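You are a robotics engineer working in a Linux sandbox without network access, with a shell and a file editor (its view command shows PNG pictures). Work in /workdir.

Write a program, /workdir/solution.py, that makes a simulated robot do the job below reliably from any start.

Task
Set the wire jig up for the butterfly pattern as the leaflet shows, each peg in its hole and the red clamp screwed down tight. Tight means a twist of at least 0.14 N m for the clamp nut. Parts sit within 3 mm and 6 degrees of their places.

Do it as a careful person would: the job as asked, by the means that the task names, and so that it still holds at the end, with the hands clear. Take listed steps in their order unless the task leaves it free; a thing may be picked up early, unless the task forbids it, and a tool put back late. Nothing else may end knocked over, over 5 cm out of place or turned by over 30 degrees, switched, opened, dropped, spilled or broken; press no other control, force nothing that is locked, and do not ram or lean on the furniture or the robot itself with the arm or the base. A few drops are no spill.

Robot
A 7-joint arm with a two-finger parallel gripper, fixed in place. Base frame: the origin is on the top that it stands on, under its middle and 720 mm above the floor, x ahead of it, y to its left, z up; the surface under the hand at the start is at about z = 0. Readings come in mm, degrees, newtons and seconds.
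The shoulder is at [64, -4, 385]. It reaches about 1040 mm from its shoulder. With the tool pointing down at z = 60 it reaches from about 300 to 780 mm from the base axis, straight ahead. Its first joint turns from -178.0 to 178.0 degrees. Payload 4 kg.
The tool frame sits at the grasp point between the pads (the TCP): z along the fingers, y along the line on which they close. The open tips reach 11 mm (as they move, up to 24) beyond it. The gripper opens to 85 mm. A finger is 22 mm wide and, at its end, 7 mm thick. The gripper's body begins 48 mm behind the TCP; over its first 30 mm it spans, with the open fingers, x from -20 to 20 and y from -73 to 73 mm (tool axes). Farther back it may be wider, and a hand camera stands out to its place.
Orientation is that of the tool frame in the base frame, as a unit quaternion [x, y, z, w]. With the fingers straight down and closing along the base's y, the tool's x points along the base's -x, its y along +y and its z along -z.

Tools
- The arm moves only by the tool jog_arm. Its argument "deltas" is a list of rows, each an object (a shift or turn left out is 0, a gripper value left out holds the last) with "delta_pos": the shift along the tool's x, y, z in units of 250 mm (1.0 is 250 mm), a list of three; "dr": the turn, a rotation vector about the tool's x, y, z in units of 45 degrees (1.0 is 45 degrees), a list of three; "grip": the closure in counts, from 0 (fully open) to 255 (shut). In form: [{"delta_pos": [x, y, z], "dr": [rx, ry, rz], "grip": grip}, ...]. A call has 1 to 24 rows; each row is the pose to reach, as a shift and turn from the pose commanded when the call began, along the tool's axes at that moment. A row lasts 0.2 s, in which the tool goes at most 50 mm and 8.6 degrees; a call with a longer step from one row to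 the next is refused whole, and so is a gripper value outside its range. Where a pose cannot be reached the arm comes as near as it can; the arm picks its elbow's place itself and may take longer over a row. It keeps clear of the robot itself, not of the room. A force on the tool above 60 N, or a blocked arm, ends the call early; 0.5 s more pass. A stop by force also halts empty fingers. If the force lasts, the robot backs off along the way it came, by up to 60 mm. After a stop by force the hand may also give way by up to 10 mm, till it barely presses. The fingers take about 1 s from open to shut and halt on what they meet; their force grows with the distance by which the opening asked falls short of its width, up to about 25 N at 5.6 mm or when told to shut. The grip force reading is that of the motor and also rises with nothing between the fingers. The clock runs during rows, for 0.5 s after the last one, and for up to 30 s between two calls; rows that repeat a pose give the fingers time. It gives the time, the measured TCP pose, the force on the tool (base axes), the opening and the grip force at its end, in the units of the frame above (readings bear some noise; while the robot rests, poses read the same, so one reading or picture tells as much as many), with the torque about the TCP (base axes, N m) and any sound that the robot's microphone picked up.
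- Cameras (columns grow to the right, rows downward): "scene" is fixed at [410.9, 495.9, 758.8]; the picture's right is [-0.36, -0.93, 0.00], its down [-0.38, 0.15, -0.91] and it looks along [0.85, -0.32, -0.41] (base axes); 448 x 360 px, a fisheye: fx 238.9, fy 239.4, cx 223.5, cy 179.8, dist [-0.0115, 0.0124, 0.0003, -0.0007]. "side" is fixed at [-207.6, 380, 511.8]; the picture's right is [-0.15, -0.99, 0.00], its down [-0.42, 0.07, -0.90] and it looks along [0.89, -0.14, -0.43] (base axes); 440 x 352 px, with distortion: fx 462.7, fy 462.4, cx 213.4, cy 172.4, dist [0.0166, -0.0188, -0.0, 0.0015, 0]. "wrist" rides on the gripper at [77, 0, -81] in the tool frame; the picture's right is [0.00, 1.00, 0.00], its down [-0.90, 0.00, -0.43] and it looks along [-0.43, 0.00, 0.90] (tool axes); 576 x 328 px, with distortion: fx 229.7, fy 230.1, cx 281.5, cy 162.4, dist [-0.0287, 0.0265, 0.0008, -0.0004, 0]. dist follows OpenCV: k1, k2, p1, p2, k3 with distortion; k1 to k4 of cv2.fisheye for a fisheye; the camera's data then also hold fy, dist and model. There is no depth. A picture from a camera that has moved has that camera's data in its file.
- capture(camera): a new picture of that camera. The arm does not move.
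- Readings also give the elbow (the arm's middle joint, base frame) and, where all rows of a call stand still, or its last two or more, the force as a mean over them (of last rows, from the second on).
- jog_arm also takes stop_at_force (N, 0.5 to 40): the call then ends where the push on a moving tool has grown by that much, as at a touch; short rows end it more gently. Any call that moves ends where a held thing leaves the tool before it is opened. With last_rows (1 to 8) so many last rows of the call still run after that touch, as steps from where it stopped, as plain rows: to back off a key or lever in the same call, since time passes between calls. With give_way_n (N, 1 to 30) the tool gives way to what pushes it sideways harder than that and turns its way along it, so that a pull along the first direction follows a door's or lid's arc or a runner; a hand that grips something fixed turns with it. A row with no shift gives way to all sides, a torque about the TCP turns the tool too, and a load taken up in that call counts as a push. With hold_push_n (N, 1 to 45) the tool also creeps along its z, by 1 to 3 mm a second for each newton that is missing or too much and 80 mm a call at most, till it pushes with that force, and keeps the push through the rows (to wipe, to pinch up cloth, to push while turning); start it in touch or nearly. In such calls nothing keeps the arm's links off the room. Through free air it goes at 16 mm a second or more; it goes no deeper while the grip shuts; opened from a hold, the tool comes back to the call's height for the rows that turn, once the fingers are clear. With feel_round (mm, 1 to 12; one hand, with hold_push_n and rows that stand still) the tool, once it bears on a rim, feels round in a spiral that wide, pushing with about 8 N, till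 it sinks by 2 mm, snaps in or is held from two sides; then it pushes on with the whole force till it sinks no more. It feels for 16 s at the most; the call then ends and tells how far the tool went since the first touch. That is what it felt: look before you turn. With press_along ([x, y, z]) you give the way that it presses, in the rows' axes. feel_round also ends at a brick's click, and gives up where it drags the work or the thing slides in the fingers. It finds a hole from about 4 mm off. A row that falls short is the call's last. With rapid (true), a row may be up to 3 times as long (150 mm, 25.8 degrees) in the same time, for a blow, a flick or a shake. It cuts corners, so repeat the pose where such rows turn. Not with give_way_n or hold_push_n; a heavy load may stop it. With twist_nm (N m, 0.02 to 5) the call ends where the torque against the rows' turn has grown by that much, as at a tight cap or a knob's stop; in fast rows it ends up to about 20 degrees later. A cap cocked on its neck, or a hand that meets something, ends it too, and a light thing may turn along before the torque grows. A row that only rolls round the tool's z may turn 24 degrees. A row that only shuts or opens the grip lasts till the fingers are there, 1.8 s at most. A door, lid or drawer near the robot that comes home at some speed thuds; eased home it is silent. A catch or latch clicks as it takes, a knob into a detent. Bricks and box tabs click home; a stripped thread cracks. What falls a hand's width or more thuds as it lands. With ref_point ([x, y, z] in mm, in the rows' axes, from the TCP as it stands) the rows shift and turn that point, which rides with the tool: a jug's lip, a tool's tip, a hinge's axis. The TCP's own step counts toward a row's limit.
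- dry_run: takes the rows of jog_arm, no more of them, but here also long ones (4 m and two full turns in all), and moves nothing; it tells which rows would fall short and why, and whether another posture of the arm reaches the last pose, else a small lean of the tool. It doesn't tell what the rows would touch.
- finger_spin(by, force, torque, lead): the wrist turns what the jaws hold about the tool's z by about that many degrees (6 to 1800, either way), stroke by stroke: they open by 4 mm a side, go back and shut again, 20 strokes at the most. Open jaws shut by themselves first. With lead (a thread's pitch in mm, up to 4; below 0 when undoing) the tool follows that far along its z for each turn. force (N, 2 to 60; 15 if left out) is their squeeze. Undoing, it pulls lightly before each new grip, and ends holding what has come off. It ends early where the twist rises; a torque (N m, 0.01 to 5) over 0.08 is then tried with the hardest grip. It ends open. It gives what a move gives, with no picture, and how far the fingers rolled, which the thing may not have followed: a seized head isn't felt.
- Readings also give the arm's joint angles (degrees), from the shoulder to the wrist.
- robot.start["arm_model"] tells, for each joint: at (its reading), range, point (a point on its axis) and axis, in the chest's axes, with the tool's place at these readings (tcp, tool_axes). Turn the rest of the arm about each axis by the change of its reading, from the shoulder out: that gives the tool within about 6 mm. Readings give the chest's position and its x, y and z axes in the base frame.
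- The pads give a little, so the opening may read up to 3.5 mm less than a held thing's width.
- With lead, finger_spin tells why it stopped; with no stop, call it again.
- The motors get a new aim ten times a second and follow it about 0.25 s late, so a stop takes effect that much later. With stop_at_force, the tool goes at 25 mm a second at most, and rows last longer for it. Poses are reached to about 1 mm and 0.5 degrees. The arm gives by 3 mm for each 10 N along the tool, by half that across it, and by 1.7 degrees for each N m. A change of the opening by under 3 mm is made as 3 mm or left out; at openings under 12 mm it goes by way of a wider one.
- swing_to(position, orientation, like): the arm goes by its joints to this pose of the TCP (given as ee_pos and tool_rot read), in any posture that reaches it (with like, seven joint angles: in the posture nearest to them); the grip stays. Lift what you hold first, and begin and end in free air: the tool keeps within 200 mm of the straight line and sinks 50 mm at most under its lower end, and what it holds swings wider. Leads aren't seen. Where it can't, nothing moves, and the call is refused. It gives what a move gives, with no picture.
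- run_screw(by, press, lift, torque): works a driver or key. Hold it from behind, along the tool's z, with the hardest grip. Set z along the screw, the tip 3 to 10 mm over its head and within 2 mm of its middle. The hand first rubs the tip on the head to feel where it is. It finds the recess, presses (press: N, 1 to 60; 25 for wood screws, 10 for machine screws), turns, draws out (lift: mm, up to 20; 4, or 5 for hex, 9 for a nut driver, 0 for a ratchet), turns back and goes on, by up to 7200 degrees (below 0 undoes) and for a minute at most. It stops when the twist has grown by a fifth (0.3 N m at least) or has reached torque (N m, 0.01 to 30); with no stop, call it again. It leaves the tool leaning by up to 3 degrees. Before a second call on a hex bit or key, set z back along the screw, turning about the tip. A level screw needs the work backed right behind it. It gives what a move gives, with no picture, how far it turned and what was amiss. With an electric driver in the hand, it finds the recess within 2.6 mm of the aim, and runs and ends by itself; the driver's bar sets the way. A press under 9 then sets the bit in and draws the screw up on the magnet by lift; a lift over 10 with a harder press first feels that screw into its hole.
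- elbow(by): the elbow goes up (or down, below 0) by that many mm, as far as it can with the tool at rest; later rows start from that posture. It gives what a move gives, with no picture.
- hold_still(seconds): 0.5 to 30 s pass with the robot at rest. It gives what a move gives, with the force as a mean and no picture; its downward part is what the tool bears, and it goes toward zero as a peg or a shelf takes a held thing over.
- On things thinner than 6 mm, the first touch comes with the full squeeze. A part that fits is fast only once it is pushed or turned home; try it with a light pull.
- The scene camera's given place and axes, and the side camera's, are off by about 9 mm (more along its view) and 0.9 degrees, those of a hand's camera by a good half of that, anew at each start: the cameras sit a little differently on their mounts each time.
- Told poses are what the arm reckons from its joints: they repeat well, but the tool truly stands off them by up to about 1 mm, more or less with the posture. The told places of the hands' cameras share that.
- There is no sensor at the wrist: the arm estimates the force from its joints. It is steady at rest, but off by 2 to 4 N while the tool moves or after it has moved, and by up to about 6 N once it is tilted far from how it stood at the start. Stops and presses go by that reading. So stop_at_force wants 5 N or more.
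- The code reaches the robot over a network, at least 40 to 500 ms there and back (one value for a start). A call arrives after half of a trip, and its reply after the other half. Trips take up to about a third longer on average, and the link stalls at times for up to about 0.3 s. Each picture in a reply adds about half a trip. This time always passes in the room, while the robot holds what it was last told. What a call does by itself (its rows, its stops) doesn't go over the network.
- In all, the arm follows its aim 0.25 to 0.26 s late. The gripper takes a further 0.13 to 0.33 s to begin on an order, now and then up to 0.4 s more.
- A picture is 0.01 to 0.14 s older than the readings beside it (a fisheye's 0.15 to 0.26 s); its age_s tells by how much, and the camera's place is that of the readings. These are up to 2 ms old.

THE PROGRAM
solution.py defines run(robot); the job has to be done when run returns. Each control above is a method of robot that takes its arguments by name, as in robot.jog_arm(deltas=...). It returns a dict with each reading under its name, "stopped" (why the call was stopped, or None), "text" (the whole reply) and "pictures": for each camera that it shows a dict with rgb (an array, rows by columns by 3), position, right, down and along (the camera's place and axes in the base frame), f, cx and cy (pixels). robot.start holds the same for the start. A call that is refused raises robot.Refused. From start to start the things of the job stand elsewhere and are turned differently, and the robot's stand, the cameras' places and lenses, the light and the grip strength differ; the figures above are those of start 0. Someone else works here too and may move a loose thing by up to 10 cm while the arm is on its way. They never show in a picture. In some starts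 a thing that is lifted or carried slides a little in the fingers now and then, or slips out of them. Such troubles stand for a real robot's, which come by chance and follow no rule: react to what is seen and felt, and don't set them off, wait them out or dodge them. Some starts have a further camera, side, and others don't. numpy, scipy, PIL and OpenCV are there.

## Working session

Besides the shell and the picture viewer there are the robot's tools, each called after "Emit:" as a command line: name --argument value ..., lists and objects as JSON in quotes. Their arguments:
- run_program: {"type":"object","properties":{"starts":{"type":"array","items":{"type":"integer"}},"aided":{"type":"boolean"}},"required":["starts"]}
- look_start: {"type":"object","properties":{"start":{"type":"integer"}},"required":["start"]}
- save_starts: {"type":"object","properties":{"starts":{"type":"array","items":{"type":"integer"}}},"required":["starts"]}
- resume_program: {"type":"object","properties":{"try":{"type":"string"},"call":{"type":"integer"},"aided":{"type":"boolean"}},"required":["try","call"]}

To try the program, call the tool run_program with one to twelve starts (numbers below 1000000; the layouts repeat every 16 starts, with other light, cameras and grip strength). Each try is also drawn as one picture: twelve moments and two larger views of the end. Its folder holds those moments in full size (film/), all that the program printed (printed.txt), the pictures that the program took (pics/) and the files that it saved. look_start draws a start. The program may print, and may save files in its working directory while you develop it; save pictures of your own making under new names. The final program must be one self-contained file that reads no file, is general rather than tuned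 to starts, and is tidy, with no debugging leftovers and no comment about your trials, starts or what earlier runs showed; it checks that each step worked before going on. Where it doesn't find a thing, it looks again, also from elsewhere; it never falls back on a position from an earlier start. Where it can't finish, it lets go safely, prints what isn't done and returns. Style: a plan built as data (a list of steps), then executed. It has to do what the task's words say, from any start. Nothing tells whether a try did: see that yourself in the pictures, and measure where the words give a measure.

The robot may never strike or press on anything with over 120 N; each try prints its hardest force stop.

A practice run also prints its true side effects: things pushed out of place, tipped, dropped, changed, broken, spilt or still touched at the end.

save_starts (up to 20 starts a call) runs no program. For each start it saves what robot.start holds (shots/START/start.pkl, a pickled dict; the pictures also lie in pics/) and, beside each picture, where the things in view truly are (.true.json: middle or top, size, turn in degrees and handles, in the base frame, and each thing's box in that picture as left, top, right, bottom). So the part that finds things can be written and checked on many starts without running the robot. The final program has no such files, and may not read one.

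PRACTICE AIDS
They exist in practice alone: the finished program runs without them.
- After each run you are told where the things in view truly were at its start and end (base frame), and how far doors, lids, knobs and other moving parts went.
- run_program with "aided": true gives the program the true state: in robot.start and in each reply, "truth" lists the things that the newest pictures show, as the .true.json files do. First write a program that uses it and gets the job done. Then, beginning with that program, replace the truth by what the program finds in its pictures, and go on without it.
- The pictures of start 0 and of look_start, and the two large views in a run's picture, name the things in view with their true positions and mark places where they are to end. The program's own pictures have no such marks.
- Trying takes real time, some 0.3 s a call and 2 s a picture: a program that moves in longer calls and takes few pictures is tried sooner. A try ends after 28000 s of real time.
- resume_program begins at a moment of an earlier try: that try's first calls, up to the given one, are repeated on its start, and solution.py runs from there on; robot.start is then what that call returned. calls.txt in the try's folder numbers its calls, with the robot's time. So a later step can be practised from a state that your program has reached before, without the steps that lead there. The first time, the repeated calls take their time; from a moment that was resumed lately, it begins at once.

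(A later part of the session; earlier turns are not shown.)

```bash
cd /workdir && cat src/c_view.py
```

```text
# ---------------------------------------------------------------------------------------------------------- pictures

def told_camera(picture):
    axes = np.column_stack([picture['right'], picture['down'], picture['along']])
    return Pose(picture['position'], Rotation.from_matrix(axes).as_matrix())


def sample(image, pixels):
    """Interpolates an image at an array of pixels."""
    xy = np.clip(pixels, 0, np.array(image.shape[1::-1]) - 1.001)
    whole = xy.astype(int)
    x, y = whole[..., 0], whole[..., 1]
    a, b = np.moveaxis(xy - whole, -1, 0)
    if image.ndim == 3:
        a, b = a[..., None], b[..., None]
    upper, lower = (image[row, x] * (1 - a) + image[row, x + 1] * a for row in (y, y + 1))
    return upper * (1 - b) + lower * b


def above(value, limit, softness):
    return np.clip(0.5 + (value - limit) / softness, 0, 1)


class View:
    """A picture of the hand camera, freed of its colour cast, with the camera's place."""

    def __init__(self, picture, fingertips, mount_error, cast):
        raw = picture['rgb'].astype(np.float32)
        self.glare = above(raw.min(axis=2), 238, 25)
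        self.rgb = raw / (cast + (1 - cast) * self.glare[..., None]).astype(np.float32)
        self.lens = np.array([[picture['f'], 0, picture['cx']], [0, picture['fy'], picture['cy']], [0, 0, 1]])
        self.dist = np.array(picture['dist'], float)
        self.told = told_camera(picture)
        self.camera = self.told.changed(mount_error)
        self.tips = np.sort(self.pixels(fingertips), axis=0)

    def pixels(self, points):
        seen = self.camera.local(points)
        x, y = np.moveaxis(np.clip(seen[..., :2] / np.maximum(seen[..., 2:], 1.0), -2, 2), -1, 0)
        k1, k2, p1, p2, k3 = self.dist
        r2 = x * x + y * y
        scale = 1 + r2 * (k1 + r2 * (k2 + r2 * k3))
        u = x * scale + 2 * p1 * x * y + p2 * (r2 + 2 * x * x)
        v = y * scale + 2 * p2 * x * y + p1 * (r2 + 2 * y * y)
        return np.stack([u, v], -1) * np.diag(self.lens)[:2] + self.lens[:2, 2]

    def on_plane(self, pixels, plane):
        """Where the rays of the pixels meet a frame's xy plane, in that frame."""
        flat = cv2.undistortPoints(np.array(pixels, float).reshape(-1, 1, 2), self.lens, self.dist)[:, 0]
        rays = np.c_[flat, np.ones(len(flat))] @ self.camera.R.T @ plane.R
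        eye = plane.local(self.camera.p)
        return eye - rays * (eye[2] / np.minimum(rays[:, 2:], -0.05))

    def shows(self, pixels, margin=2):
        return np.all((pixels >= margin) & (pixels < np.array(self.rgb.shape[1::-1]) - margin), axis=-1)

    def shows_clear(self, pixels):
        """Whether pixels lie in the picture and clear of the fingers: above them or between them."""
        (left, top), (right, _) = self.tips
        return self.shows(pixels) & ((pixels[..., 1] < top) | (pixels[..., 0] > left) & (pixels[..., 0] < right))

    def colours(self, points):
        return sample(self.rgb, self.pixels(points))

    @cached_property
    def paints(self):
        """For each colour of the kit, how well each pixel matches it, from 0 to 1."""
        r, g, b = np.moveaxis(np.log(cv2.GaussianBlur(self.rgb, (0, 0), 0.7) + 6), -1, 0)
        bright, red, blue = (r + g + b) / 3, r - g, b - g
        pale = above(-abs(blue + 0.06), -0.13, 0.08) * above(-abs(red - 0.04), -0.1, 0.04) * above(bright, 3.8, 0.4)
        creamy = np.maximum(above(cv2.blur(red / 2 - blue, (3, 3)), 0.035, 0.05), 0.15 + 0.45 * self.glare)
        around = cv2.medianBlur(np.uint8(bright * 40), 15).astype(np.float32) / 40
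        unmarked = above(cv2.erode(bright, np.ones((3, 3))) - around, -0.45, 0.3)
        return {'white': pale * creamy * unmarked,
                'blue': above(blue - red, 0.25, 0.15) * above(blue, 0.1, 0.1),
                'brass': above(-blue, 0.48, 0.12) * above(-red, -0.6, 0.1),
                'red': above(red, 0.52, 0.15) * above(blue, -0.45, 0.1),
                'felt': above(-red, 0.04, 0.04) * above(-blue, 0.08, 0.06) * above(blue, -0.36, 0.06)}

    @cached_property
    def edges(self):
        """For each pixel, the doubled angle of the gradient, as a vector that is 1 long on the ridge of a clear edge."""
        red, green, blue = np.moveaxis(cv2.GaussianBlur(self.rgb, (0, 0), 0.8), -1, 0)
        grey = (red + green + blue) / 3
        channels = np.dstack([grey, 1.5 * (red - green), 1.5 * (blue - green)])
        gx, gy = (cv2.Sobel(channels, cv2.CV_32F, *order, scale=1 / 8) for order in ((1, 0), (0, 1)))
        xx, yy, xy = (gx * gx).sum(2), (gy * gy).sum(2), (gx * gy).sum(2)
        peak = cv2.dilate(xx + yy, np.ones((5, 5))) + (0.015 * cv2.blur(grey, (7, 7)) + 0.7) ** 2
        return np.dstack([(xx - yy) / peak, 2 * xy / peak])

    @cached_property
    def spots(self):
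        """The middles of small dark spots on a pale, colourless ground."""
        smooth = cv2.GaussianBlur(self.rgb, (0, 0), 0.6)
        grey = smooth.max(axis=2)
        ground = cv2.morphologyEx(grey, cv2.MORPH_CLOSE, cv2.getStructuringElement(cv2.MORPH_ELLIPSE, (25, 25)))
        depth = 1 - grey / np.maximum(ground, 1)
        dark = (depth > np.maximum(0.2, 0.55 * cv2.dilate(depth, np.ones((9, 9))))) & (ground > 35)
        _, labels, boxes, _ = cv2.connectedComponentsWithStats(dark.astype(np.uint8))
        spots = []
        for label, (x, y, w, h, area) in enumerate(boxes[1:], 1):
            roundish = 3 <= area <= 330 and 0.4 < w / h < 2.5 and area > 0.5 * w * h
            if not roundish or not self.shows(np.array([[x, y], [x + w, y + h]]), 3).all():
                continue
            window = np.s_[y - 3:y + h + 3, x - 3:x + w + 3]
            inside = cv2.dilate((labels[window] == label).astype(np.uint8), np.ones((3, 3))) > 0
            around = np.median(smooth[window][~inside], axis=0)
            weight = np.clip(0.9 - grey[window] / max(around.max(), 1), 0, 0.6) * inside
            if around.min() > 0.75 * around.max() and around.max() > 35 and weight.any():
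                rows, columns = np.indices(weight.shape)
                spots.append([x - 3 + np.average(columns, weights=weight), y - 3 + np.average(rows, weights=weight)])
        return np.reshape(spots, (-1, 2))


def paint_seen(views, paint, points, blur=1):
    """The best match of a colour at the points in any of the views."""
    best = np.zeros(points.shape[:-1])
    for view in views:
        pixels = view.pixels(points)
        best = np.maximum(best, sample(cv2.blur(view.paints[paint], (blur, blur)), pixels) * view.shows_clear(pixels))
    return best


# --------------------------------------------------------------------------------------------------------- the plate

def hole_places(cells):
    return np.c_[(cells - (np.array(GRID) - 1) / 2) * PITCH, np.zeros(len(cells))]


def fit_holes(view, plate):
    """Fits an endless grid of holes, starting from a guess. Gives the frame and the cells of the holes, or None."""
    if len(view.spots) < 10:
        return None
    for slack in (4.0, 2.0, 1.0):
        seen = view.on_plane(view.spots, plate)
        cells = np.round(seen[:, :2] / PITCH + (np.array(GRID) - 1) / 2)
        places = hole_places(cells)
        good = (apart(seen, places) < slack) & (np.abs(places).max(axis=1) < 200)
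        if good.sum() < 10 or np.ptp(cells[good], axis=0).min() < 2:
            return None
        fit = least_squares(lambda x: (view.pixels(plate.changed(x).place(places[good])) - view.spots[good]).ravel(),
                            np.zeros(6), loss='cauchy', f_scale=0.5 * slack)
        plate = plate.changed(fit.x)
    if plate.R[2, 2] < 0.997 or np.median(np.abs(fit.fun)) > 0.25:
        return None
    return plate, cells[good].astype(int)


def on_grid(cells, shift=(0, 0)):
    return np.all((cells >= shift) & (cells < np.add(shift, GRID)), axis=1)


def follow_plate(view, plate):
    """The plate's frame as this view shows it, if it is still about where it was, else None."""
    fit = fit_holes(view, plate)
    if fit and np.sum(~on_grid(fit[1])) <= 2 and np.linalg.norm(fit[0].p - plate.p) < 4:
        return fit[0]
    return None


def whole_grid(view, guess):
    """Fits the grid and shifts it by whole holes onto the plate, if the view leaves no doubt where that is."""
    fit = fit_holes(view, guess)
    if not fit:
        return None
    plate, cells = fit
    shifts = list(product(range(-9, 10), repeat=2))
    counts = np.array([on_grid(cells, shift).sum() for shift in shifts])
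    second, best = np.argsort(counts)[-2:]
    if counts[best] < max(22, counts[second] + 2):
        return None
    return Pose(plate.place(np.r_[shifts[best], 0] * PITCH), plate.R)


def stud_side_ahead(view, plate):
    """The plate has a wide margin on the stud's side; as far out on the other side there is felt."""
    strip = flat_grid(90, 4, 4).reshape(-1, 3)
    ahead, behind = (np.median(view.colours(plate.place(strip + [0, y, 0])), axis=0) for y in (88, -88))
    return behind[1] / behind.mean() - ahead[1] / ahead.mean() > 0.035 and ahead.sum() > behind.sum()


def find_plate(view, height):
    """The plate's frame from a view of all of it, given its rough height, or None."""
    if len(view.spots) < 22:
        return None
    flat = view.on_plane(view.spots, Pose(height * UP, np.eye(3)))[:, :2]
    spots = flat @ [1, 1j]

    def fitting(origin, stride, span):
        cells = (spots - origin) / stride
        return (abs(cells - np.round(cells)) < 0.17) & (abs(cells) < span), np.round(cells)

    pairs = [(spots[i], spots[j] - spots[i]) for i, j in cKDTree(flat).query_pairs(1.25 * PITCH)]
    pairs = [pair for pair in pairs if abs(pair[1]) > 0.75 * PITCH]
    for origin, stride in sorted(pairs, key=lambda pair: -fitting(*pair, 3.3)[0].sum())[:8]:
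        for span in (3.3, 6, 10):
            good, cells = fitting(origin, stride, span)
            stride, origin = np.linalg.lstsq(np.c_[cells[good], np.ones(good.sum())], spots[good], rcond=None)[0]
        hole = view.camera.p + (np.array([origin.real, origin.imag, height]) - view.camera.p) * PITCH / abs(stride)
        for quarter in range(4):
            R = turn((np.angle(stride, deg=True) + 90 * quarter) * UP)
            plate = whole_grid(view, Pose(hole - R @ hole_places(np.array([GRID]) // 2)[0], R))
            if plate and stud_side_ahead(view, plate):
                return plate
    return None


def calibrate(sightings):
    """From (view, plate) seen from several sides: the error of the camera's told mount, the plate, the misfit."""
    first = sightings[0][1]

    def misfit(x):
        offsets = [first.changed(x[6:]).inverse().times(view.told.changed(x[:6])).times(view.camera.inverse()).times(plate)
                   for view, plate in sightings]
        return np.concatenate([np.r_[offset.p, 2 * turn_of(offset.R)] for offset in offsets] + [0.002 * x[:6]])

    fit = least_squares(misfit, np.zeros(12))
    return fit.x[:6], first.changed(fit.x[6:]), np.abs(fit.fun).max()


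def colour_cast(sightings):
    """The camera's colour cast, from the bare metal between the holes."""
    between = [[x, y, 0] for x in (-70, -50, -10, 10, 50, 70) for y in (-40, -20, 20, 40)]
    colours = np.concatenate([view.colours(plate.place(between)) for view, plate in sightings])
    colours = colours[colours.max(axis=1) <= max(235, np.percentile(colours.max(axis=1), 15))]
    return np.median(colours / colours.mean(axis=1, keepdims=True), axis=0)


def find_board(views, plate):
    """The frame of the felt, turned like the plate, and half its size."""
    cells = flat_grid(420, 300, 4) + FELT * UP
    felt = np.uint8(paint_seen(views, 'felt', plate.place(cells), 3) > 0.5)
    felt[np.all(np.abs(cells[..., :2] - PLATE_MIDDLE) < np.add(PLATE_HALF, 20), axis=-1)] = 1
    _, labels = cv2.connectedComponents(cv2.morphologyEx(felt, cv2.MORPH_OPEN, np.ones((3, 3))))
    points = cells[labels == labels[labels.shape[0] // 2, labels.shape[1] // 2]]
    R = turn(wrapped(cv2.minAreaRect(np.float32(points[:, :2]))[2], 90) * UP)
    low, high = (points @ R).min(axis=0), (points @ R).max(axis=0)
    return plate.times(Pose(R @ (low + high) / 2, R)), (high - low)[:2] / 2 + 4
```

```bash
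cd /workdir && cat src/d_parts.py
```

```text
# --------------------------------------------------------------------------------------------------------- the parts
# Outlines are worked out for N poses at once, from the eye's place in the part's frame. Each piece of one is: points
# (N, K, 3), the stretch of edge that each point stands for (N, K, 3), and whether the eye sees it (N, K).

def ring(middle, radius, angles):
    out = np.stack([np.cos(angles), np.sin(angles), 0 * angles], -1)
    return middle[:, None] + radius * out, np.cross(UP, out) * radius * np.diff(angles[:, :2])[:, None]


def cylinder_outline(eye, radius, height):
    facing = np.arctan2(eye[:, 1:2], eye[:, :1])
    flank = np.arccos(radius / np.maximum(np.hypot(eye[:, :1], eye[:, 1:2]), radius))
    cap = np.copysign(height / 2, eye[:, 2:]) * UP
    around = np.linspace(-np.pi, np.pi, 18, endpoint=False)
    yield *ring(cap, radius, facing + around), (np.abs(eye[:, 2:]) > height / 2) | (np.abs(around) < flank)
    yield *ring(-cap, radius, facing + flank * np.linspace(-0.87, 0.87, 8)), np.repeat(flank > 0, 8, axis=1)
    sides = ring(0 * cap, radius, facing + flank * [-1, 1])[0]
    lines = np.concatenate([sides + z * height * UP for z in (-0.375, -0.125, 0.125, 0.375)], axis=1)
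    yield lines, np.broadcast_to(height / 4 * UP, lines.shape), np.repeat(flank > 0, 8, axis=1)


def box_outline(eye, size):
    for axis, signs in product(range(3), product((1, -1), repeat=2)):
        count = max(2, round(size[axis] / 8))
        stretch = np.eye(3)[axis] * size[axis] / count
        middle = np.insert(signs, axis, 0) * size / 2
        line = np.broadcast_to(middle + np.outer(np.arange(count) - (count - 1) / 2, stretch), (len(eye), count, 3))
        seen = np.any((eye - middle) * middle > 0, axis=1, keepdims=True)
        yield line, np.broadcast_to(stretch, line.shape), np.repeat(seen, count, axis=1)


def body_outline(kind, eye):
    if kind.round:
        yield from cylinder_outline(eye, kind.width / 2, kind.height)
    else:
        yield from box_outline(eye, np.array([kind.length, kind.width, kind.height]))
    face = np.copysign(kind.height / 2, eye[:, 2:]) * UP
    angles = np.tile(np.linspace(0, 2 * np.pi, 8, endpoint=False), (len(eye), 1))
    for x, radius in kind.bores:
        yield *ring(face + x * AHEAD, radius, angles), np.repeat(np.abs(eye[:, 2:]) > kind.height, 8, axis=1)


def shank_outline(kind, eye):
    middle = -(kind.height + kind.shank) / 2 * UP
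    for points, stretches, seen in cylinder_outline(eye - middle, SHANK_RADIUS, kind.shank):
        points = points + middle
        rays = eye[:, None] - points
        at_head = points + rays * (-kind.height / 2 - points[..., 2:]) / np.maximum(rays[..., 2:], 1e-6)
        yield points, stretches, seen & (apart(at_head, 0) > kind.width / 2)


def traced(view, kind, places, axes, outline):
    """An outline in the picture at each pose: its pixels, how well edges run along it there, and its lengths."""
    eye = np.einsum('nji,nj->ni', axes, view.camera.p - places)
    points, stretches, seen = (np.concatenate(pieces, axis=1) for pieces in zip(*outline(kind, eye)))
    pixels, onward = (view.pixels(local @ axes.transpose(0, 2, 1) + places[:, None])
                      for local in (points, points + stretches / 10))
    dx, dy = np.moveaxis(onward - pixels, -1, 0) * 10
    length = np.hypot(dx, dy) + 1e-9
    edge = sample(view.edges, pixels)
    return pixels, (edge[..., 0] * (dy * dy - dx * dx) - edge[..., 1] * 2 * dx * dy) / length ** 2, length * seen


def paint_match(view, kind, pixels):
    """The share of the part's colour within an outline, and just outside it."""
    angles = np.radians(np.arange(0, 360, 30))
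    ways = np.c_[np.cos(angles), np.sin(angles)]
    rim = np.take_along_axis(pixels, np.argmax(pixels @ ways.T, axis=1)[..., None], axis=1)
    inner = np.concatenate([rim - 2.5 * ways, (rim + rim.mean(axis=1, keepdims=True)) / 2], axis=1)
    return (sample(view.paints[kind.paint], points).mean(axis=1) for points in (inner, rim + 2.5 * ways))


def likeness(views, kind, places, axes):
    """How well the part matches the views at each of the poses, from 0 to about 0.9."""
    total, count = np.zeros(len(places)), np.zeros(len(places))
    for view in views:
        shown = np.flatnonzero(view.shows_clear(view.pixels(places)))
        for first in range(0, len(shown), 3000):
            batch = shown[first:first + 3000]
            pixels, match, length = traced(view, kind, places[batch], axes[batch], body_outline)
            clear = length * view.shows_clear(pixels)
            edges = (match * clear).sum(1) / np.maximum(clear.sum(1), 1)
            inside, outside = paint_match(view, kind, pixels)
            weight = above(clear.sum(1) / length.sum(1), 0.8, 0.4)
            total[batch] += weight * (0.7 * edges * np.minimum(0.4 + inside, 1) + 0.3 * (inside - outside))
            count[batch] += weight
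    return total / np.maximum(count, 1)


def shank_likeness(views, kind, pose):
    """How well the views show a bare steel shank where a peg in this pose has it."""
    matched = shown = 0
    tip = pose.place(-(kind.height / 2 + kind.shank - 1) * UP)
    for view in views:
        pixels, match, length = traced(view, kind, pose.p[None], pose.R[None], shank_outline)
        clear = length * view.shows_clear(pixels)
        bare = 1 - 0.7 * paint_seen([view], kind.paint, tip, 3)
        matched, shown = matched + bare * (match * clear).sum(), shown + clear.sum()
    return matched / (shown + 20)


@dataclass(eq=False)
class Find:
    kind: Kind
    pose: Pose
    score: float = 0.0

    @property
    def flat(self):
        """Whether its axis stands upright, either way up."""
        return abs(self.pose.R[2, 2]) > 0.985

    @property
    def drop(self):
        """How far its body reaches below its middle."""
        kind, upward = self.kind, np.abs(self.pose.R[2])
        if kind.round:
            return (upward[2] * kind.height + np.hypot(*upward[:2]) * kind.width) / 2
        return upward @ [kind.length, kind.width, kind.height] / 2

    @property
    def credible(self):
        return self.score > (0.27 if self.kind.paint == 'white' else 0.4)


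def refined(views, find, free_height=False, free_tilt=False):
    """Climbs from a find to the best match near it."""
    kind, pose = find.kind, find.pose
    shifts = [AHEAD, LEFT, UP] if free_height else [AHEAD, LEFT]
    if free_tilt:
        turns = pose.R.T[:2 if kind.round else 3]
    else:
        turns = [] if kind.round and find.flat else [UP]
    moves = [np.r_[v, 0, 0, 0] for v in shifts] + [np.r_[0, 0, 0, v] * 90 / max(kind.length, kind.height) for v in turns]
    steps = np.array([signs for signs in product((0, 1, -1), repeat=len(moves)) if np.count_nonzero(signs) < 4]) @ moves
    size = 1.6 if free_height else 0.8
    for _ in range(40):
        places, axes = pose.p + size * steps[:, :3], turn(size * steps[:, 3:]) @ pose.R
        scores = likeness(views, kind, places, axes)
        best = np.argmax(scores)
        if scores[best] > scores[0] + 1e-4:
            pose = Pose(places[best], axes[best])
        elif size > 0.15:
            size /= 2
        else:
            break
    return Find(kind, pose, scores[best])


def propped(views, find):
    """The better match of a part that leans on something, or None if it rests squarely."""
    tilts = [turn(angle * axis) for axis in np.eye(3)[:2] for angle in (25, -25)] + [np.eye(3)]
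    starts = (Find(find.kind, Pose(find.pose.p, find.pose.R @ tilt)) for tilt in tilts)
    best = max((refined(views, start, True, True) for start in starts), key=lambda f: f.score)
    upward = np.abs(best.pose.R[2])
    square = max(upward[2], np.hypot(*upward[:2]) if find.kind.round else upward[1]) > 0.985
    return None if square or best.score < find.score + 0.04 else best


def spot(views, kind, cells, orientations, most):
    """The best matches for a part with its middle at one of the cells, best first."""
    places = np.repeat(cells, len(orientations), axis=0)
    axes = np.tile(orientations, (len(cells), 1, 1))
    scores = likeness(views, kind, places, axes)
    finds = []
    while len(finds) < most and scores.max(initial=0) > 0.15:
        best = np.argmax(scores)
        finds.append(Find(kind, Pose(places[best], axes[best]), scores[best]))
        scores[apart(places, places[best]) < 0.8 * kind.width] = 0
    return finds


def spot_near(views, kind, pose, radius, free_height=False):
    """The best match for a part that stands about as expected."""
    finds = spot(views, kind, pose.p + flat_grid(radius, radius, 1.5).reshape(-1, 3), pose.R[None], 1)
    return refined(views, finds[0], free_height) if finds else Find(kind, pose)


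def resting_ways(kind):
    """The ways in which a part can rest, each as the height of its middle and its possible orientations."""
    headings = turn(np.outer(np.arange(0, 180, 15 if kind.round else 10), UP))
    upright = np.eye(3)[None] if kind.round else headings
    on_shank = [(kind.height / 2 + kind.shank, upright)] if kind.shank else []
    return [(kind.height / 2, upright), (kind.width / 2, headings @ turn(90 * AHEAD)), *on_shank]


def distinct(finds):
    """The finds, best first, without those that overlap a better one."""
    kept = []
    for find in sorted(finds, key=lambda f: -f.score):
        if all(apart(find.pose.p, other.pose.p) > 0.45 * (find.kind.width + other.kind.width) + 2
               for other in kept if other.kind.paint == find.kind.paint):
            kept.append(find)
    return kept
```

```bash
cd /workdir && cat src/e_plan.py
```

```text
# ---------------------------------------------------------------------------------------------------- planning grips

LEAFLET_HEIGHT, LEAFLET_SLOPE = 280.0, 2.5


class Relief:
    """How high things stand on and around the board. The leaflet leans back from the edge opposite the stud."""
    CELL = 2.0

    def __init__(self, board, half, plate, views, parts):
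        self.board = board
        self.cells = flat_grid(*half + 220, self.CELL)
        points = board.place(self.cells)
        self.inset = np.min(half - np.abs(self.cells[..., :2]), axis=-1)
        felt = cv2.morphologyEx(np.uint8(paint_seen(views, 'felt', points) > 0.4), cv2.MORPH_CLOSE, np.ones((4, 4)))
        height = np.select([self.inset < -8, (felt > 0) | (self.inset < 6)], [TABLE, FELT], RACK)
        on_plate = plate.local(points)
        height[np.all(np.abs(on_plate[..., :2] - PLATE_MIDDLE) < np.add(PLATE_HALF, 1), axis=-1)] = 0
        height[(np.abs(on_plate[..., 0]) < 20) & (np.abs(on_plate[..., 1] - STUD[1]) < 4)] = STUD_TOP / 3
        height[apart(on_plate[..., :2], STUD) < 5] = STUD_TOP
        behind = -half[1] - self.cells[..., 1]
        self.leaflet = plate.p[2] + np.clip(TABLE + LEAFLET_SLOPE * behind, TABLE, TABLE + LEAFLET_HEIGHT)
        self.height = np.maximum(plate.p[2] + height, self.leaflet)
        for part in parts:
            radius = part.kind.length / 2 if part.flat else np.hypot(part.kind.length, part.kind.height) / 2
            covered = apart(points, part.pose.p) < radius + 1.5
            self.height[covered] = np.maximum(self.height[covered], part.pose.p[2] + part.drop)

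    def index(self, points):
        index = np.round((self.board.local(points) - self.cells[0, 0])[..., :2] / self.CELL).astype(int)
        return tuple(np.clip(index, 0, np.array(self.height.shape) - 1).T)

    def intrusion(self, points):
        """How deep the deepest of the points lies in something."""
        return max(0.0, np.max(self.height[self.index(points)] - points[:, 2]))

    def free_spots(self, count):
        """Places on bare felt with room for a part, those far from the leaflet and near the middle first."""
        bare = (self.height < self.board.p[2] + 1) & (self.inset > 0)
        room = cv2.distanceTransform(np.uint8(bare), cv2.DIST_L2, 5) * self.CELL
        worth = 6 * np.minimum(room, 24) + self.cells[..., 1] / 4 - np.abs(self.cells[..., 0]) / 6
        worth[room < 17] = -np.inf
        spots = []
        while len(spots) < count and worth.max() > -np.inf:
            cell = self.cells.reshape(-1, 3)[np.argmax(worth)]
            spots.append(self.board.place(cell))
            worth[apart(self.cells, cell) < 60] = -np.inf
        return spots


@dataclass
class Grasp:
    hand: Pose
    held: Pose          # the part's pose in the hand's frame
    lean: float
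    span: float         # the part's size between the fingers
    opening: float
    cost: float


@dataclass
class Way:
    grasp: Grasp
    put: Pose           # the hand's pose for putting the part down
    cost: float
    direct: bool = True


def grip_lines(find):
    """The level lines along which the fingers can close on a part, each as (heading, span, middle, points that the
    pads should cover, cost), with the middle and the points in the part's frame."""
    kind, R = find.kind, find.pose.R
    spread = np.linspace(-0.45, 0.45, 10)[:, None]
    along_axis, origin = spread * kind.height * UP, np.zeros(3)
    if not kind.round:
        return [(heading(R[:, axis]), span, origin, along_axis, cost + 200 * abs(R[2, axis]))
                for axis, span, cost in ((1, kind.width, 0), (0, kind.length, 40)) if abs(R[2, axis]) < 0.7]
    if find.flat:
        return [(angle, kind.width, origin, along_axis, 0) for angle in range(0, 180, 15)]
    lines = [(heading(R[:, 2]) + 90, kind.width, origin, along_axis, 0)]
    if kind.shank and abs(R[2, 2]) < 0.1:
        lines.append((heading(R[:, 2]), kind.height + kind.shank, -kind.shank / 2 * UP, spread * 5 * R[2], 40))
    return lines


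class Planner:
    """Chooses how to take a part and how to hold the hand when putting it down."""

    def __init__(self, arm, relief, failed):
        self.arm, self.relief, self.failed = arm, relief, failed

    def stance_cost(self, hand, points):
        if not self.arm.at_ease(hand):
            return np.inf
        twist = wrapped(heading(hand.R[:, 1]) + 90 - self.arm.bearing(hand.p))
        return 0.15 * abs(twist) + 30 * self.relief.intrusion(hand.place(points))

    def grasps(self, find, leans):
        """The possible grasps of a part, cheapest first."""
        grasps = []
        slides = (0,) if find.flat else (0, 3, -3, 6, -6, 9, -9)
        for line, span, middle, contact, line_cost in grip_lines(find):
            tip = finger_reach(span)
            for gap in (14,) if find.flat else (12, 7):
                points = hand_points(span + gap)
                for facing, lean, slide in product((line + 90, line - 90), leans, slides):
                    R = hand_axes(facing, lean)
                    hand = Pose(find.pose.place(middle) + slide * hand_axes(facing)[:, 0] - (tip - 7) * R[:, 2], R)
                    corner = hand.place([[x, 0, tip] for x in (FINGER_HALF, -FINGER_HALF)])[:, 2].min()
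                    hand = hand.raised(max(0, find.pose.p[2] - find.drop + (2.5 if find.flat else 1.3) - corner))
                    held = hand.inverse().times(find.pose)
                    x, _, z = held.place(contact).T
                    hold = np.mean((np.abs(x) < FINGER_HALF) & (z < tip))
                    if hold < 0.35:
                        continue
                    repeats = sum(np.linalg.norm(hand.p - other.p) < 4 and np.trace(hand.R.T @ other.R) > 2.95
                                  for other in self.failed)
                    cost = (self.stance_cost(hand, points) + line_cost + 0.7 * abs(lean) + 60 * max(0, 0.7 - hold)
                            + 2 * (14 - gap) + 60 * repeats)
                    if cost < 400:
                        grasps.append(Grasp(hand, held, lean, span, span + gap, cost))
        return sorted(grasps, key=lambda grasp: grasp.cost)

    def cheapest(self, grasps, puts_for):
        """The best way to take a part with one of the grasps and to put it down, or None."""
        best = None
        for grasp in grasps:
            if best and grasp.cost >= best.cost:
                break
            points = hand_points(grasp.span + 10)
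            for middle, facing, lean in puts_for(grasp):
                R = hand_axes(facing, lean)
                put = Pose(middle - R @ grasp.held.p, R)
                cost = grasp.cost + self.stance_cost(put, points) + 0.3 * abs(lean)
                if cost < (best.cost if best else 500):
                    best = Way(grasp, put, cost)
        return best

    def to_seat(self, find, seat):
        """A way to take a part straight to its seat, turning it upright about the line of the grip."""
        def puts_for(grasp):
            axis = grasp.held.R[:, 2]
            if abs(axis[1]) > 0.5:
                return
            lean = heading([-axis[2], axis[0]])
            lean = lean if find.kind.shank else wrapped(lean, 180)
            first = heading(seat.R[:, 0]) + (0 if grasp.span == find.kind.width else 90)
            if abs(lean) <= 60:
                yield from ((seat.p, first + by, lean) for by in range(0, 360, 15 if find.kind.round else 180))

        leans = range(-26, 27, 2) if find.flat else [*range(-40, 61, 5)]
        return self.cheapest(self.grasps(find, leans), puts_for)

    def to_felt(self, find, seat):
        """A way to lay a part down on bare felt so that it can go to its seat from there."""
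        kind = find.kind
        lying = bool(kind.shank) or not find.flat
        grasps = self.grasps(find, range(-40, 61, 5))[:150]
        best = None
        for place, direction in product(self.relief.free_spots(3), range(-90, 270, 45)):
            R = turn((direction + 90) * UP) @ turn(90 * AHEAD) if lying else turn(direction * UP)
            there = Find(kind, Pose(place, R))
            there.pose = there.pose.raised(there.drop)
            mark = 2 if lying else 0

            def puts_for(grasp):
                for lean in (grasp.lean, *(heading([-grasp.held.R[2, 2], grasp.held.R[0, 2]]) + np.array([90, -90]))):
                    turned = hand_axes(0, wrapped(lean)) @ grasp.held.R
                    if abs(wrapped(lean)) <= 60 and abs(abs(turned[2, 2]) - abs(R[2, 2])) < 0.05:
                        yield there.pose.p + UP, heading(R[:, mark]) - heading(turned[:, mark]), wrapped(lean)

            first = self.cheapest(grasps, puts_for)
            second = first and (not best or first.cost < best.cost) and self.to_seat(there, seat)
            if second and (not best or first.cost + second.cost < best.cost):
                best = Way(first.grasp, first.put, first.cost + second.cost, direct=False)
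        return best

    def best_way(self, find, seat):
        direct = self.to_seat(find, seat)
        if direct and direct.cost < 130:
            return direct
        return min(filter(None, (direct, self.to_felt(find, seat))), key=lambda way: way.cost, default=None)
```

```bash
cd /workdir && cat src/f_job.py
```

```text
# ----------------------------------------------------------------------------------------------------------- the job

SEARCH_HEIGHT = 340.0
SEARCH_PLACES = [(480, 180), (400, 180), (570, 180), (480, 330), (480, 30), (380, 330), (380, 30)]
CALIBRATION_LOOKS = [(0, 10, 250), (80, 0, 210), (0, -18, 240), (-80, 0, 210), (-80, 22, 230), (60, 18, 230)]
SURVEY_LOOKS = [(-200, 0, 5, 260), (0, 0, 5, 260), (200, 0, 5, 260), (200, 70, -10, 230), (0, 70, -10, 230), (-200, 70, -10, 230)]
HEADROOM = 33.0         # what moves sideways stays this far above the plate
TOUCH = 7.0             # N
SHANK_SEEN = 0.17       # a shank that matches better than this is there


class Job:
    def __init__(self, robot):
        self.robot, self.arm = robot, Arm(robot)
        self.mount_error, self.cast = np.zeros(6), np.ones(3)
        self.plate = self.board = self.relief = None
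        self.overview = []
        self.loose = []         # parts seen and not yet fitted, in the order in which to take them
        self.done = []          # steps
        self.failed = []        # poses of the hand at grasps that came to nothing
        self.load = None        # (kind, grasp) while a part is in the hand

    # moving and looking

    def body_points(self, opening):
        """Points on the hand and on what it holds, in the tool frame."""
        points = hand_points(opening)
        if self.load:
            kind, grasp = self.load
            corners = product((-kind.length / 2, kind.length / 2), (-kind.width / 2, kind.width / 2),
                              (-kind.height / 2 - kind.shank, kind.height / 2))
            points = np.r_[points, grasp.held.place(np.array(list(corners)) * [0.7, 0.7, 1])]
        return points

    def lift_needed(self, poses, opening):
        """By how much the poses have to be raised to pass over everything on the board and over the leaflet."""
        body = self.body_points(opening)
        points = np.concatenate([pose.place(body) for pose in poses])
        top = self.plate.p[2] + HEADROOM
        if self.relief:
            top = np.maximum(top, self.relief.leaflet[self.relief.index(points)])
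        return max(0.0, np.max(top - points[:, 2]))

    def over(self, pose, opening):
        return pose.raised(self.lift_needed([pose], opening))

    def travel(self, goal, opening=None):
        """Goes to a pose in free air, rising first if need be. Gives the reason if the robot stopped short."""
        arm = self.arm
        widest = max(arm.opening, opening or 0)
        start = self.over(arm.pose, arm.opening)
        if start.p[2] > arm.pose.p[2] + 3:
            stopped = arm.move(start)
            if stopped:
                return stopped
        lift = self.lift_needed(arm.path(arm.pose, goal), widest)
        stops = [arm.pose.raised(lift), goal.raised(lift), goal] if lift > 4 else [goal]
        stopped = arm.move(*stops, opening=opening, settle=2)
        if stopped and not self.load:
            arm.raise_elbow()
            stopped = arm.move(goal.raised(lift), goal, opening=opening, settle=2)
        return stopped

    def view(self):
        picture = self.arm.picture()
        gap = self.arm.opening
        tips = self.arm.pose.place([[FINGER_HALF, side * gap / 2, finger_reach(gap)] for side in (1, -1)])
        return View(picture, tips, self.mount_error, self.cast)

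    def look(self, point, twist=0, lean=0, distance=190):
        """A view of a point with the camera `twist` from straight outward, from as near the wish as is possible."""
        camera = self.arm.mount.changed(self.mount_error)
        sight = camera.place(distance * unit(np.array([0, -0.12, 1])))
        opening = None if self.load else 85
        options = product(range(-120, 121, 15), range(-30, 41, 5), (0, 40, 80))
        for by, tilt, back in sorted(options, key=lambda o: abs(o[0] - twist) + 2 * abs(o[1] - lean) + o[2]):
            R = hand_axes(self.arm.bearing(point) + by, tilt)
            hand = Pose(point - R @ (sight + back * camera.R[:, 2]), R)
            if self.arm.at_ease(hand) and not self.lift_needed([hand], opening or self.arm.opening):
                self.travel(hand, opening)
                break
        return self.view()

    def look_round(self, point, distance=190, twists=(-75, 75, 0)):
        return [self.look(point, twist, -5, distance) for twist in twists]

    # the plate and the board

    def search_plate(self):
        """Looks over the bench from above until the whole plate shows."""
        arm = self.arm
        arm.move(arm.pose.raised(max(0, SEARCH_HEIGHT - arm.pose.p[2])))
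        for twist, place in product((0, 50), SEARCH_PLACES):
            arm.move(Pose([*place, SEARCH_HEIGHT], hand_axes(twist, 10)), opening=None if self.load else 85, settle=2)
            arm.raise_elbow()
            plate = find_plate(self.view(), self.plate.p[2] if self.plate else -TABLE)
            if plate:
                self.plate = plate.levelled(self.plate.p[2] if self.plate else plate.p[2])
                return
        raise Stuck('the plate was not found')

    def calibrate(self):
        for _ in range(3):
            self.search_plate()
            sightings = []
            for twist, lean, distance in CALIBRATION_LOOKS:
                square_on = wrapped(heading(self.plate.R[:, 0]) - self.arm.bearing(self.plate.p), 90)
                view = self.look(self.plate.p, twist + square_on, lean, distance)
                plate = find_plate(view, self.plate.p[2])
                if plate:
                    sightings.append((view, plate))
                    self.plate = plate.levelled(plate.p[2])
            if len(sightings) >= 4:
                mount_error, plate, misfit = calibrate(sightings)
                if misfit < 1.8:
                    self.mount_error, self.cast = mount_error, colour_cast(sightings)
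                    self.plate = plate.levelled(plate.p[2])
                    return
        raise Stuck('the camera could not be calibrated on the plate')

    def track_plate(self, view):
        """Updates the plate's place from a view. Gives its frame as seen there, or None if the view does not tell."""
        seen = follow_plate(view, self.plate) or find_plate(view, self.plate.p[2])
        if seen:
            self.plate = seen.levelled(self.plate.p[2])
        return seen

    def find_plate_again(self):
        for twist, distance in ((0, 260), (60, 300)):
            if self.track_plate(self.look(self.plate.p, twist, 10, distance)):
                return
        self.search_plate()
        self.track_plate(self.look(self.plate.p, 0, 10, 260))

    def seat(self, step):
        return Pose(self.plate.place(step.seat), self.plate.R)

    def fitted(self):
        return [Find(step.kind, self.seat(step)) for step in self.done]

    def planner(self, find, views=()):
        others = [part for part in self.loose if part.credible and apart(part.pose.p, find.pose.p) > 15]
        self.relief = Relief(*self.board, self.plate, [*self.overview, *views], others + self.fitted())
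        return Planner(self.arm, self.relief, self.failed)

    # finding parts

    def racked(self, find):
        """Whether a find is a peg that stands in a rack."""
        local = self.plate.local(find.pose.p)
        return bool(find.kind.shank and find.pose.R[2, 2] > 0.9 and abs(local[2] - find.drop - RACK) < 3.5
                    and np.any(np.abs(local[:2] - PLATE_MIDDLE) > PLATE_HALF))

    def unclaimed(self, kind, places):
        """Whether a part at each of the places would be another than the fitted parts of its colour."""
        return np.all([apart(places, part.pose.p) > 0.45 * (part.kind.width + kind.width)
                       for part in self.fitted() if part.kind.paint == kind.paint], axis=0)

    def search(self, views, kinds, around, radius):
        """The parts of these kinds that the views show near a point, but for those that are fitted."""
        board, half = self.board
        cells = Pose([*around[:2], self.plate.p[2]], board.R).place(flat_grid(radius, min(radius, 280), 2).reshape(-1, 3))
        cells = cells[board.local(cells)[:, 1] > -half[1] - 25]
        off_plate = np.max(np.abs(self.plate.local(cells)[:, :2] - PLATE_MIDDLE) - PLATE_HALF, axis=1)
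        off_board = np.max(np.abs(board.local(cells)[:, :2]) - half, axis=1)
        beside_plate = (off_plate > 0) & (off_board < 8)
        finds = []
        for kind in kinds:
            floors = {0: off_plate < 4, RACK: beside_plate, FELT: beside_plate, TABLE: off_board > 0,
                      REST: beside_plate & (not kind.shank)}
            for (floor, where), (rise, orientations) in product(floors.items(), resting_ways(kind)):
                places = cells[where] + (floor + rise) * UP
                places = places[self.unclaimed(kind, places) & (paint_seen(views, kind.paint, places, 7) > 0.3)]
                finds += [refined(views, find) for find in spot(views, kind, places, orientations, 7) if find.score > 0.2]
        for find in finds:
            find.score += 0.06 * self.racked(find)
        return [find for find in distinct(finds) if find.credible and self.unclaimed(find.kind, find.pose.p)]

    def wanted(self, kind):
        return sum(step.action == 'fit' and step.kind == kind and step not in self.done for step in PLAN)

    def survey(self, twist=0):
        """Looks over the whole board and lists the parts that are still to be fitted, strays first."""
        self.find_plate_again()
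        middle = self.board[0].levelled(self.plate.p[2]) if self.board else self.plate
        self.overview = [self.look(middle.place([x, 0, 0]), twist + by, lean, distance)
                         for x, by, lean, distance in SURVEY_LOOKS]
        self.board = find_board(self.overview, self.plate)
        kinds = [kind for kind in KINDS if self.wanted(kind)]
        finds = self.search(self.overview, kinds, self.board[0].p, self.board[1][0] + 100)
        self.loose = []
        for kind in kinds:
            same = [find for find in finds if find.kind == kind]
            likely, spare = same[:self.wanted(kind)], same[self.wanted(kind):][:2]
            self.loose += sorted(likely, key=lambda f: (self.racked(f), -self.plate.local(f.pose.p)[0]))
            self.loose += [Find(kind, find.pose) for find in spare]
        self.relief = Relief(*self.board, self.plate, self.overview, [])

    def settled(self, views, find):
        """Works out a find's height, its tilt and the end that its shank is at, from close views."""
        kind = find.kind
        find = refined(views, find, free_height=True)
        leaning = propped(views, find)
        if leaning:
            find = leaning
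        else:
            local = self.plate.local(find.pose.p)
            floors = [0] if np.all(np.abs(local[:2] - PLATE_MIDDLE) < PLATE_HALF) else [RACK, FELT, TABLE]
            rises = [find.drop, find.drop + kind.shank * find.flat]
            error = min((floor + rise - local[2] for floor, rise in product(floors, rises)), key=abs)
            if abs(error) < 2.5:
                find = refined(views, Find(kind, find.pose.raised(error)))
        if kind.shank:
            as_is, reverse = (shank_likeness(views, kind, pose) for pose in (find.pose, find.pose.flipped()))
            if reverse > (SHANK_SEEN if find.flat else as_is):
                find.pose = find.pose.flipped()
        return find

    def examine(self, kind, point):
        """Looks closely round a point. Gives the likeliest part of a kind there (or None), and the views."""
        for _ in range(2):
            views = self.look_round(point)
            self.track_plate(views[-1])
            rivals = [other for other in KINDS if other.paint == kind.paint and self.wanted(other)]
            finds = [find for find in self.search(views, rivals, point, 150)
                     if find.kind == kind and apart(find.pose.p, point) < 125]
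            if not finds:
                return None, views
            find = max(finds, key=lambda f: f.score - apart(f.pose.p, point) / 1000 - 0.4 * self.racked(f))
            if apart(find.pose.p, point) < 60 or self.racked(find):
                break
            point = find.pose.p
        return self.settled(views, find), views

    def next_part(self, kind, attempt):
        """The next part of a kind to take (or None), and close views of it if it is not in a rack."""
        if not any(find.kind == kind for find in self.loose):
            self.survey(twist=(0, 45, -45)[attempt % 3])
        hint = next((find for find in self.loose if find.kind == kind), None)
        if not hint:
            return None, []
        find, views = (hint, []) if self.racked(hint) else self.examine(kind, hint.pose.p)
        self.loose.remove(hint)
        if find:
            self.loose = [other for other in self.loose if apart(other.pose.p, find.pose.p) > 12]
        return find, views

    def note_missing(self, kind, point):
        """Makes the next search for a part of this kind begin at a point."""
        self.loose.insert(0, Find(kind, Pose([*point[:2], self.plate.p[2]], turn(90 * AHEAD))))

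    # handling parts

    def holding(self):
        return -3.8 < self.arm.opening - self.load[1].span < 2 and self.arm.reading['gripper_force'] > 10

    def let_go(self, gap=10):
        """Opens the fingers and rises from what they held."""
        arm, span = self.arm, self.load[1].span if self.load else self.arm.opening
        self.load = None
        arm.grip(min(span + gap, 85))
        arm.move(self.over(arm.pose.raised(25), arm.opening))

    def lower(self, goal, beyond=0.0):
        """Comes down on a pose from above till it touches something. Gives how far above the pose it stopped."""
        arm = self.arm
        arm.move(Pose([*goal.p[:2], arm.pose.p[2]], goal.R), goal.raised(-beyond),
                 stride=4, settle=1, stop_at_force=TOUCH)
        return arm.measured.p[2] - goal.p[2]

    def take(self, find, grasp):
        """Takes a part and lifts it clear. Tells whether it is in the hand."""
        arm, kind = self.arm, find.kind
        hover = self.over(grasp.hand.raised(45), grasp.opening)
        if self.travel(hover, grasp.opening):
            return False
        if abs(grasp.lean) < 30:
            earlier, find = find, spot_near([self.view()], kind, find.pose, 3)
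            if not find.credible and find.score < 0.75 * earlier.score:
                return False
        hand = find.pose.times(grasp.held.inverse())
        if self.lower(hand) > 3 or apart(arm.measured.p, hand.p) > 2.5:
            return False
        if arm.reading['stopped']:
            arm.move(arm.pose.raised(0.8), settle=1)
        arm.grip(0)
        self.load = kind, grasp
        grasp.held = Pose([*hand.p[:2], arm.pose.p[2]], hand.R).inverse().times(find.pose)
        if not self.holding():
            return False
        stopped = arm.move(arm.pose.raised(16), stride=8) or arm.move(self.over(arm.pose, grasp.span))
        return not stopped and self.holding()

    def aim(self, step, held, axes):
        """Brings the hand over a seat. Gives the hand's pose with the part seated, from a fresh view, or None."""
        turned = self.plate.R.T @ axes
        for attempt in range(3):
            R = self.plate.R @ turned
            goal = Pose(self.seat(step).p - R @ held, R)
            if self.travel(self.over(goal.raised(40), self.arm.opening)) or self.load and not self.holding():
                return None
            seen = self.track_plate(self.view())
            if seen or attempt:
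                R = self.plate.R @ turned
                fresh = Pose((seen or self.plate).place(step.seat) - R @ held, R)
                if apart(fresh.p, goal.p) < 8:
                    return fresh
            else:
                self.find_plate_again()
        return None

    def insert(self, step, put):
        """Sets the held part into its seat, feeling for it if it does not go in at once."""
        arm, (kind, grasp) = self.arm, self.load
        for radius in (1.5, 4, 5, 7):
            goal = self.aim(step, grasp.held.p, put.R)
            if not goal:
                return
            short = first = self.lower(goal, beyond=4)
            caught = False
            for _ in range(2):
                if short < kind.engaged or not self.holding():
                    return
                before, caught = short, arm.feel_for_hole(radius) or caught
                short = arm.pose.p[2] - goal.p[2]
                if short > before - 2:
                    break
            if caught or short < max(kind.engaged, first - 3.5) or not self.holding():
                return

    def set_down(self):
        """Lowers whatever is still in the hand until it rests, and lets go."""
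        if self.load and self.holding():
            self.lower(self.arm.pose.raised(self.plate.p[2] + TABLE - self.arm.pose.p[2]))
        self.let_go()

    def sits(self, step, views):
        """Whether views from several sides show a step's part in its seat, the right way up."""
        kind, seat = step.kind, self.seat(step)
        find = spot_near(views, kind, seat, 4.5, free_height=True)
        if kind.shank:
            beside_hole = spot_near(views, kind, seat.raised(kind.shank), 15)
            if beside_hole.score > find.score or shank_likeness(views, kind, find.pose.flipped()) > SHANK_SEEN:
                return False
        off = seat.local(find.pose.p)
        askew = 0 if kind.round else wrapped(heading(find.pose.R[:, 0]) - heading(seat.R[:, 0]), 180)
        return find.credible and np.hypot(*off[:2]) < 2 and abs(off[2]) < 2.3 and abs(askew) < 4

    def check(self, step):
        """Looks whether a step's part is in its seat, and once more from other sides if it does not seem so."""
        for twists in ((60, -20), (-75, 75, 0)):
            views = self.look_round(self.seat(step).p, twists=twists)
            if not [view for view in views if self.track_plate(view)]:
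                self.find_plate_again()
            if self.sits(step, views):
                return True
        return False

    # the actions of the plan

    def fit(self, step):
        arm, kind = self.arm, step.kind
        for attempt in range(10):
            arm.raise_elbow()
            find, views = self.next_part(kind, attempt)
            if not find:
                continue
            way = self.planner(find, views).best_way(find, self.seat(step))
            if not way:
                print(f'No way to grip the {kind.name} where it lies.')
                continue
            grasp, put = way.grasp, way.put
            if not self.take(find, grasp):
                print(f'The {kind.name} did not come up in the hand.')
                self.failed.append(grasp.hand)
                self.set_down()
            elif way.direct:
                self.insert(step, put)
                if apart(arm.pose.p, self.seat(step).p) > 35 or arm.pose.p[2] > put.p[2] + 25:
                    print(f'The {kind.name} did not reach its place.')
                    self.set_down()
                else:
                    self.let_go()
                    if self.check(step):
                        return
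                    print(f'The {kind.name} does not sit in its place.')
            else:
                print(f'Laying the {kind.name} on the felt for a better grip.')
                self.travel(self.over(put, grasp.span))
                self.set_down()
            self.note_missing(kind, arm.pose.place(grasp.held.p))
        raise Stuck(f'the {kind.name} could not be fitted')

    def spin(self, by, torque):
        """Screws the nut on. Gives how far the fingers rolled, and whether the twist rose to the torque."""
        reading = self.robot.finger_spin(by=by, force=15, torque=torque, lead=THREAD)
        self.arm.adopt(reading)
        return reading.get('fingers rolled', by), 'rose to the torque' in (reading['stopped'] or '')

    def tighten(self, step):
        arm, kind = self.arm, step.kind
        started = PLAN[PLAN.index(step) - 1]
        gap = started.seat[2] - step.seat[2]
        for _ in range(4):
            arm.grip(kind.width + 12)
            depth = finger_reach(kind.width) - kind.height / 2 + 3
            goal = self.aim(step, depth * UP, hand_axes(arm.bearing(self.seat(step).p)))
            if goal and abs(self.lower(goal.raised(gap))) < 3:
                left, tight = 360 * (gap + 2) / THREAD, False
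                while left > 20 and not tight:
                    rolled, rose = self.spin(min(left, 1080), TIGHT)
                    left -= max(abs(rolled), 20)
                    if rose:
                        self.spin(30, SNUG)
                        tight = self.spin(90, TIGHT)[1]
                arm.regain_aim()
                self.let_go(gap=3)
                if tight and self.check(step):
                    return
            print('The nut is not down tight yet.')
            nut = spot_near(self.look_round(self.seat(step).p), kind, self.seat(step).raised(gap / 2), 6, True)
            gap = float(np.clip(nut.pose.p[2] - self.seat(step).p[2], 0, started.seat[2] - step.seat[2]))
            if not nut.credible or apart(nut.pose.p, self.seat(step).p) > 3:
                self.done.remove(started)
                self.note_missing(kind, self.seat(step).p)
                self.carry_out(started)
                gap = started.seat[2] - step.seat[2]
        raise Stuck('the nut could not be screwed down tight')

    def carry_out(self, step):
        getattr(self, step.action)(step)
        self.done.append(step)
        print(f'Done: {step}.')

    def inspect(self):
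        """Looks over the finished jig, and fits again any peg that has left its hole."""
        views = self.look_round(self.plate.p, 230)
        self.track_plate(views[-1])
        for step in PLAN:
            if step.kind.shank and not self.sits(step, views) and not self.check(step):
                self.done.remove(step)
                self.note_missing(step.kind, self.seat(step).p)
                self.carry_out(step)

    def withdraw(self):
        if self.load:
            self.set_down()
        if self.plate:
            self.arm.move(self.over(self.arm.pose.raised(40), self.arm.opening))


def run(robot):
    job = Job(robot)
    try:
        job.calibrate()
        job.survey()
        for step in PLAN:
            job.carry_out(step)
        job.inspect()
    except (Stuck, robot.Refused) as trouble:
        print(f'Stopping: {trouble}')
    job.withdraw()
    left = [str(step) for step in PLAN if step not in job.done]
    print('Not done: ' + '; '.join(left) if left else 'The butterfly pattern is set up and the clamp is tight.')
```

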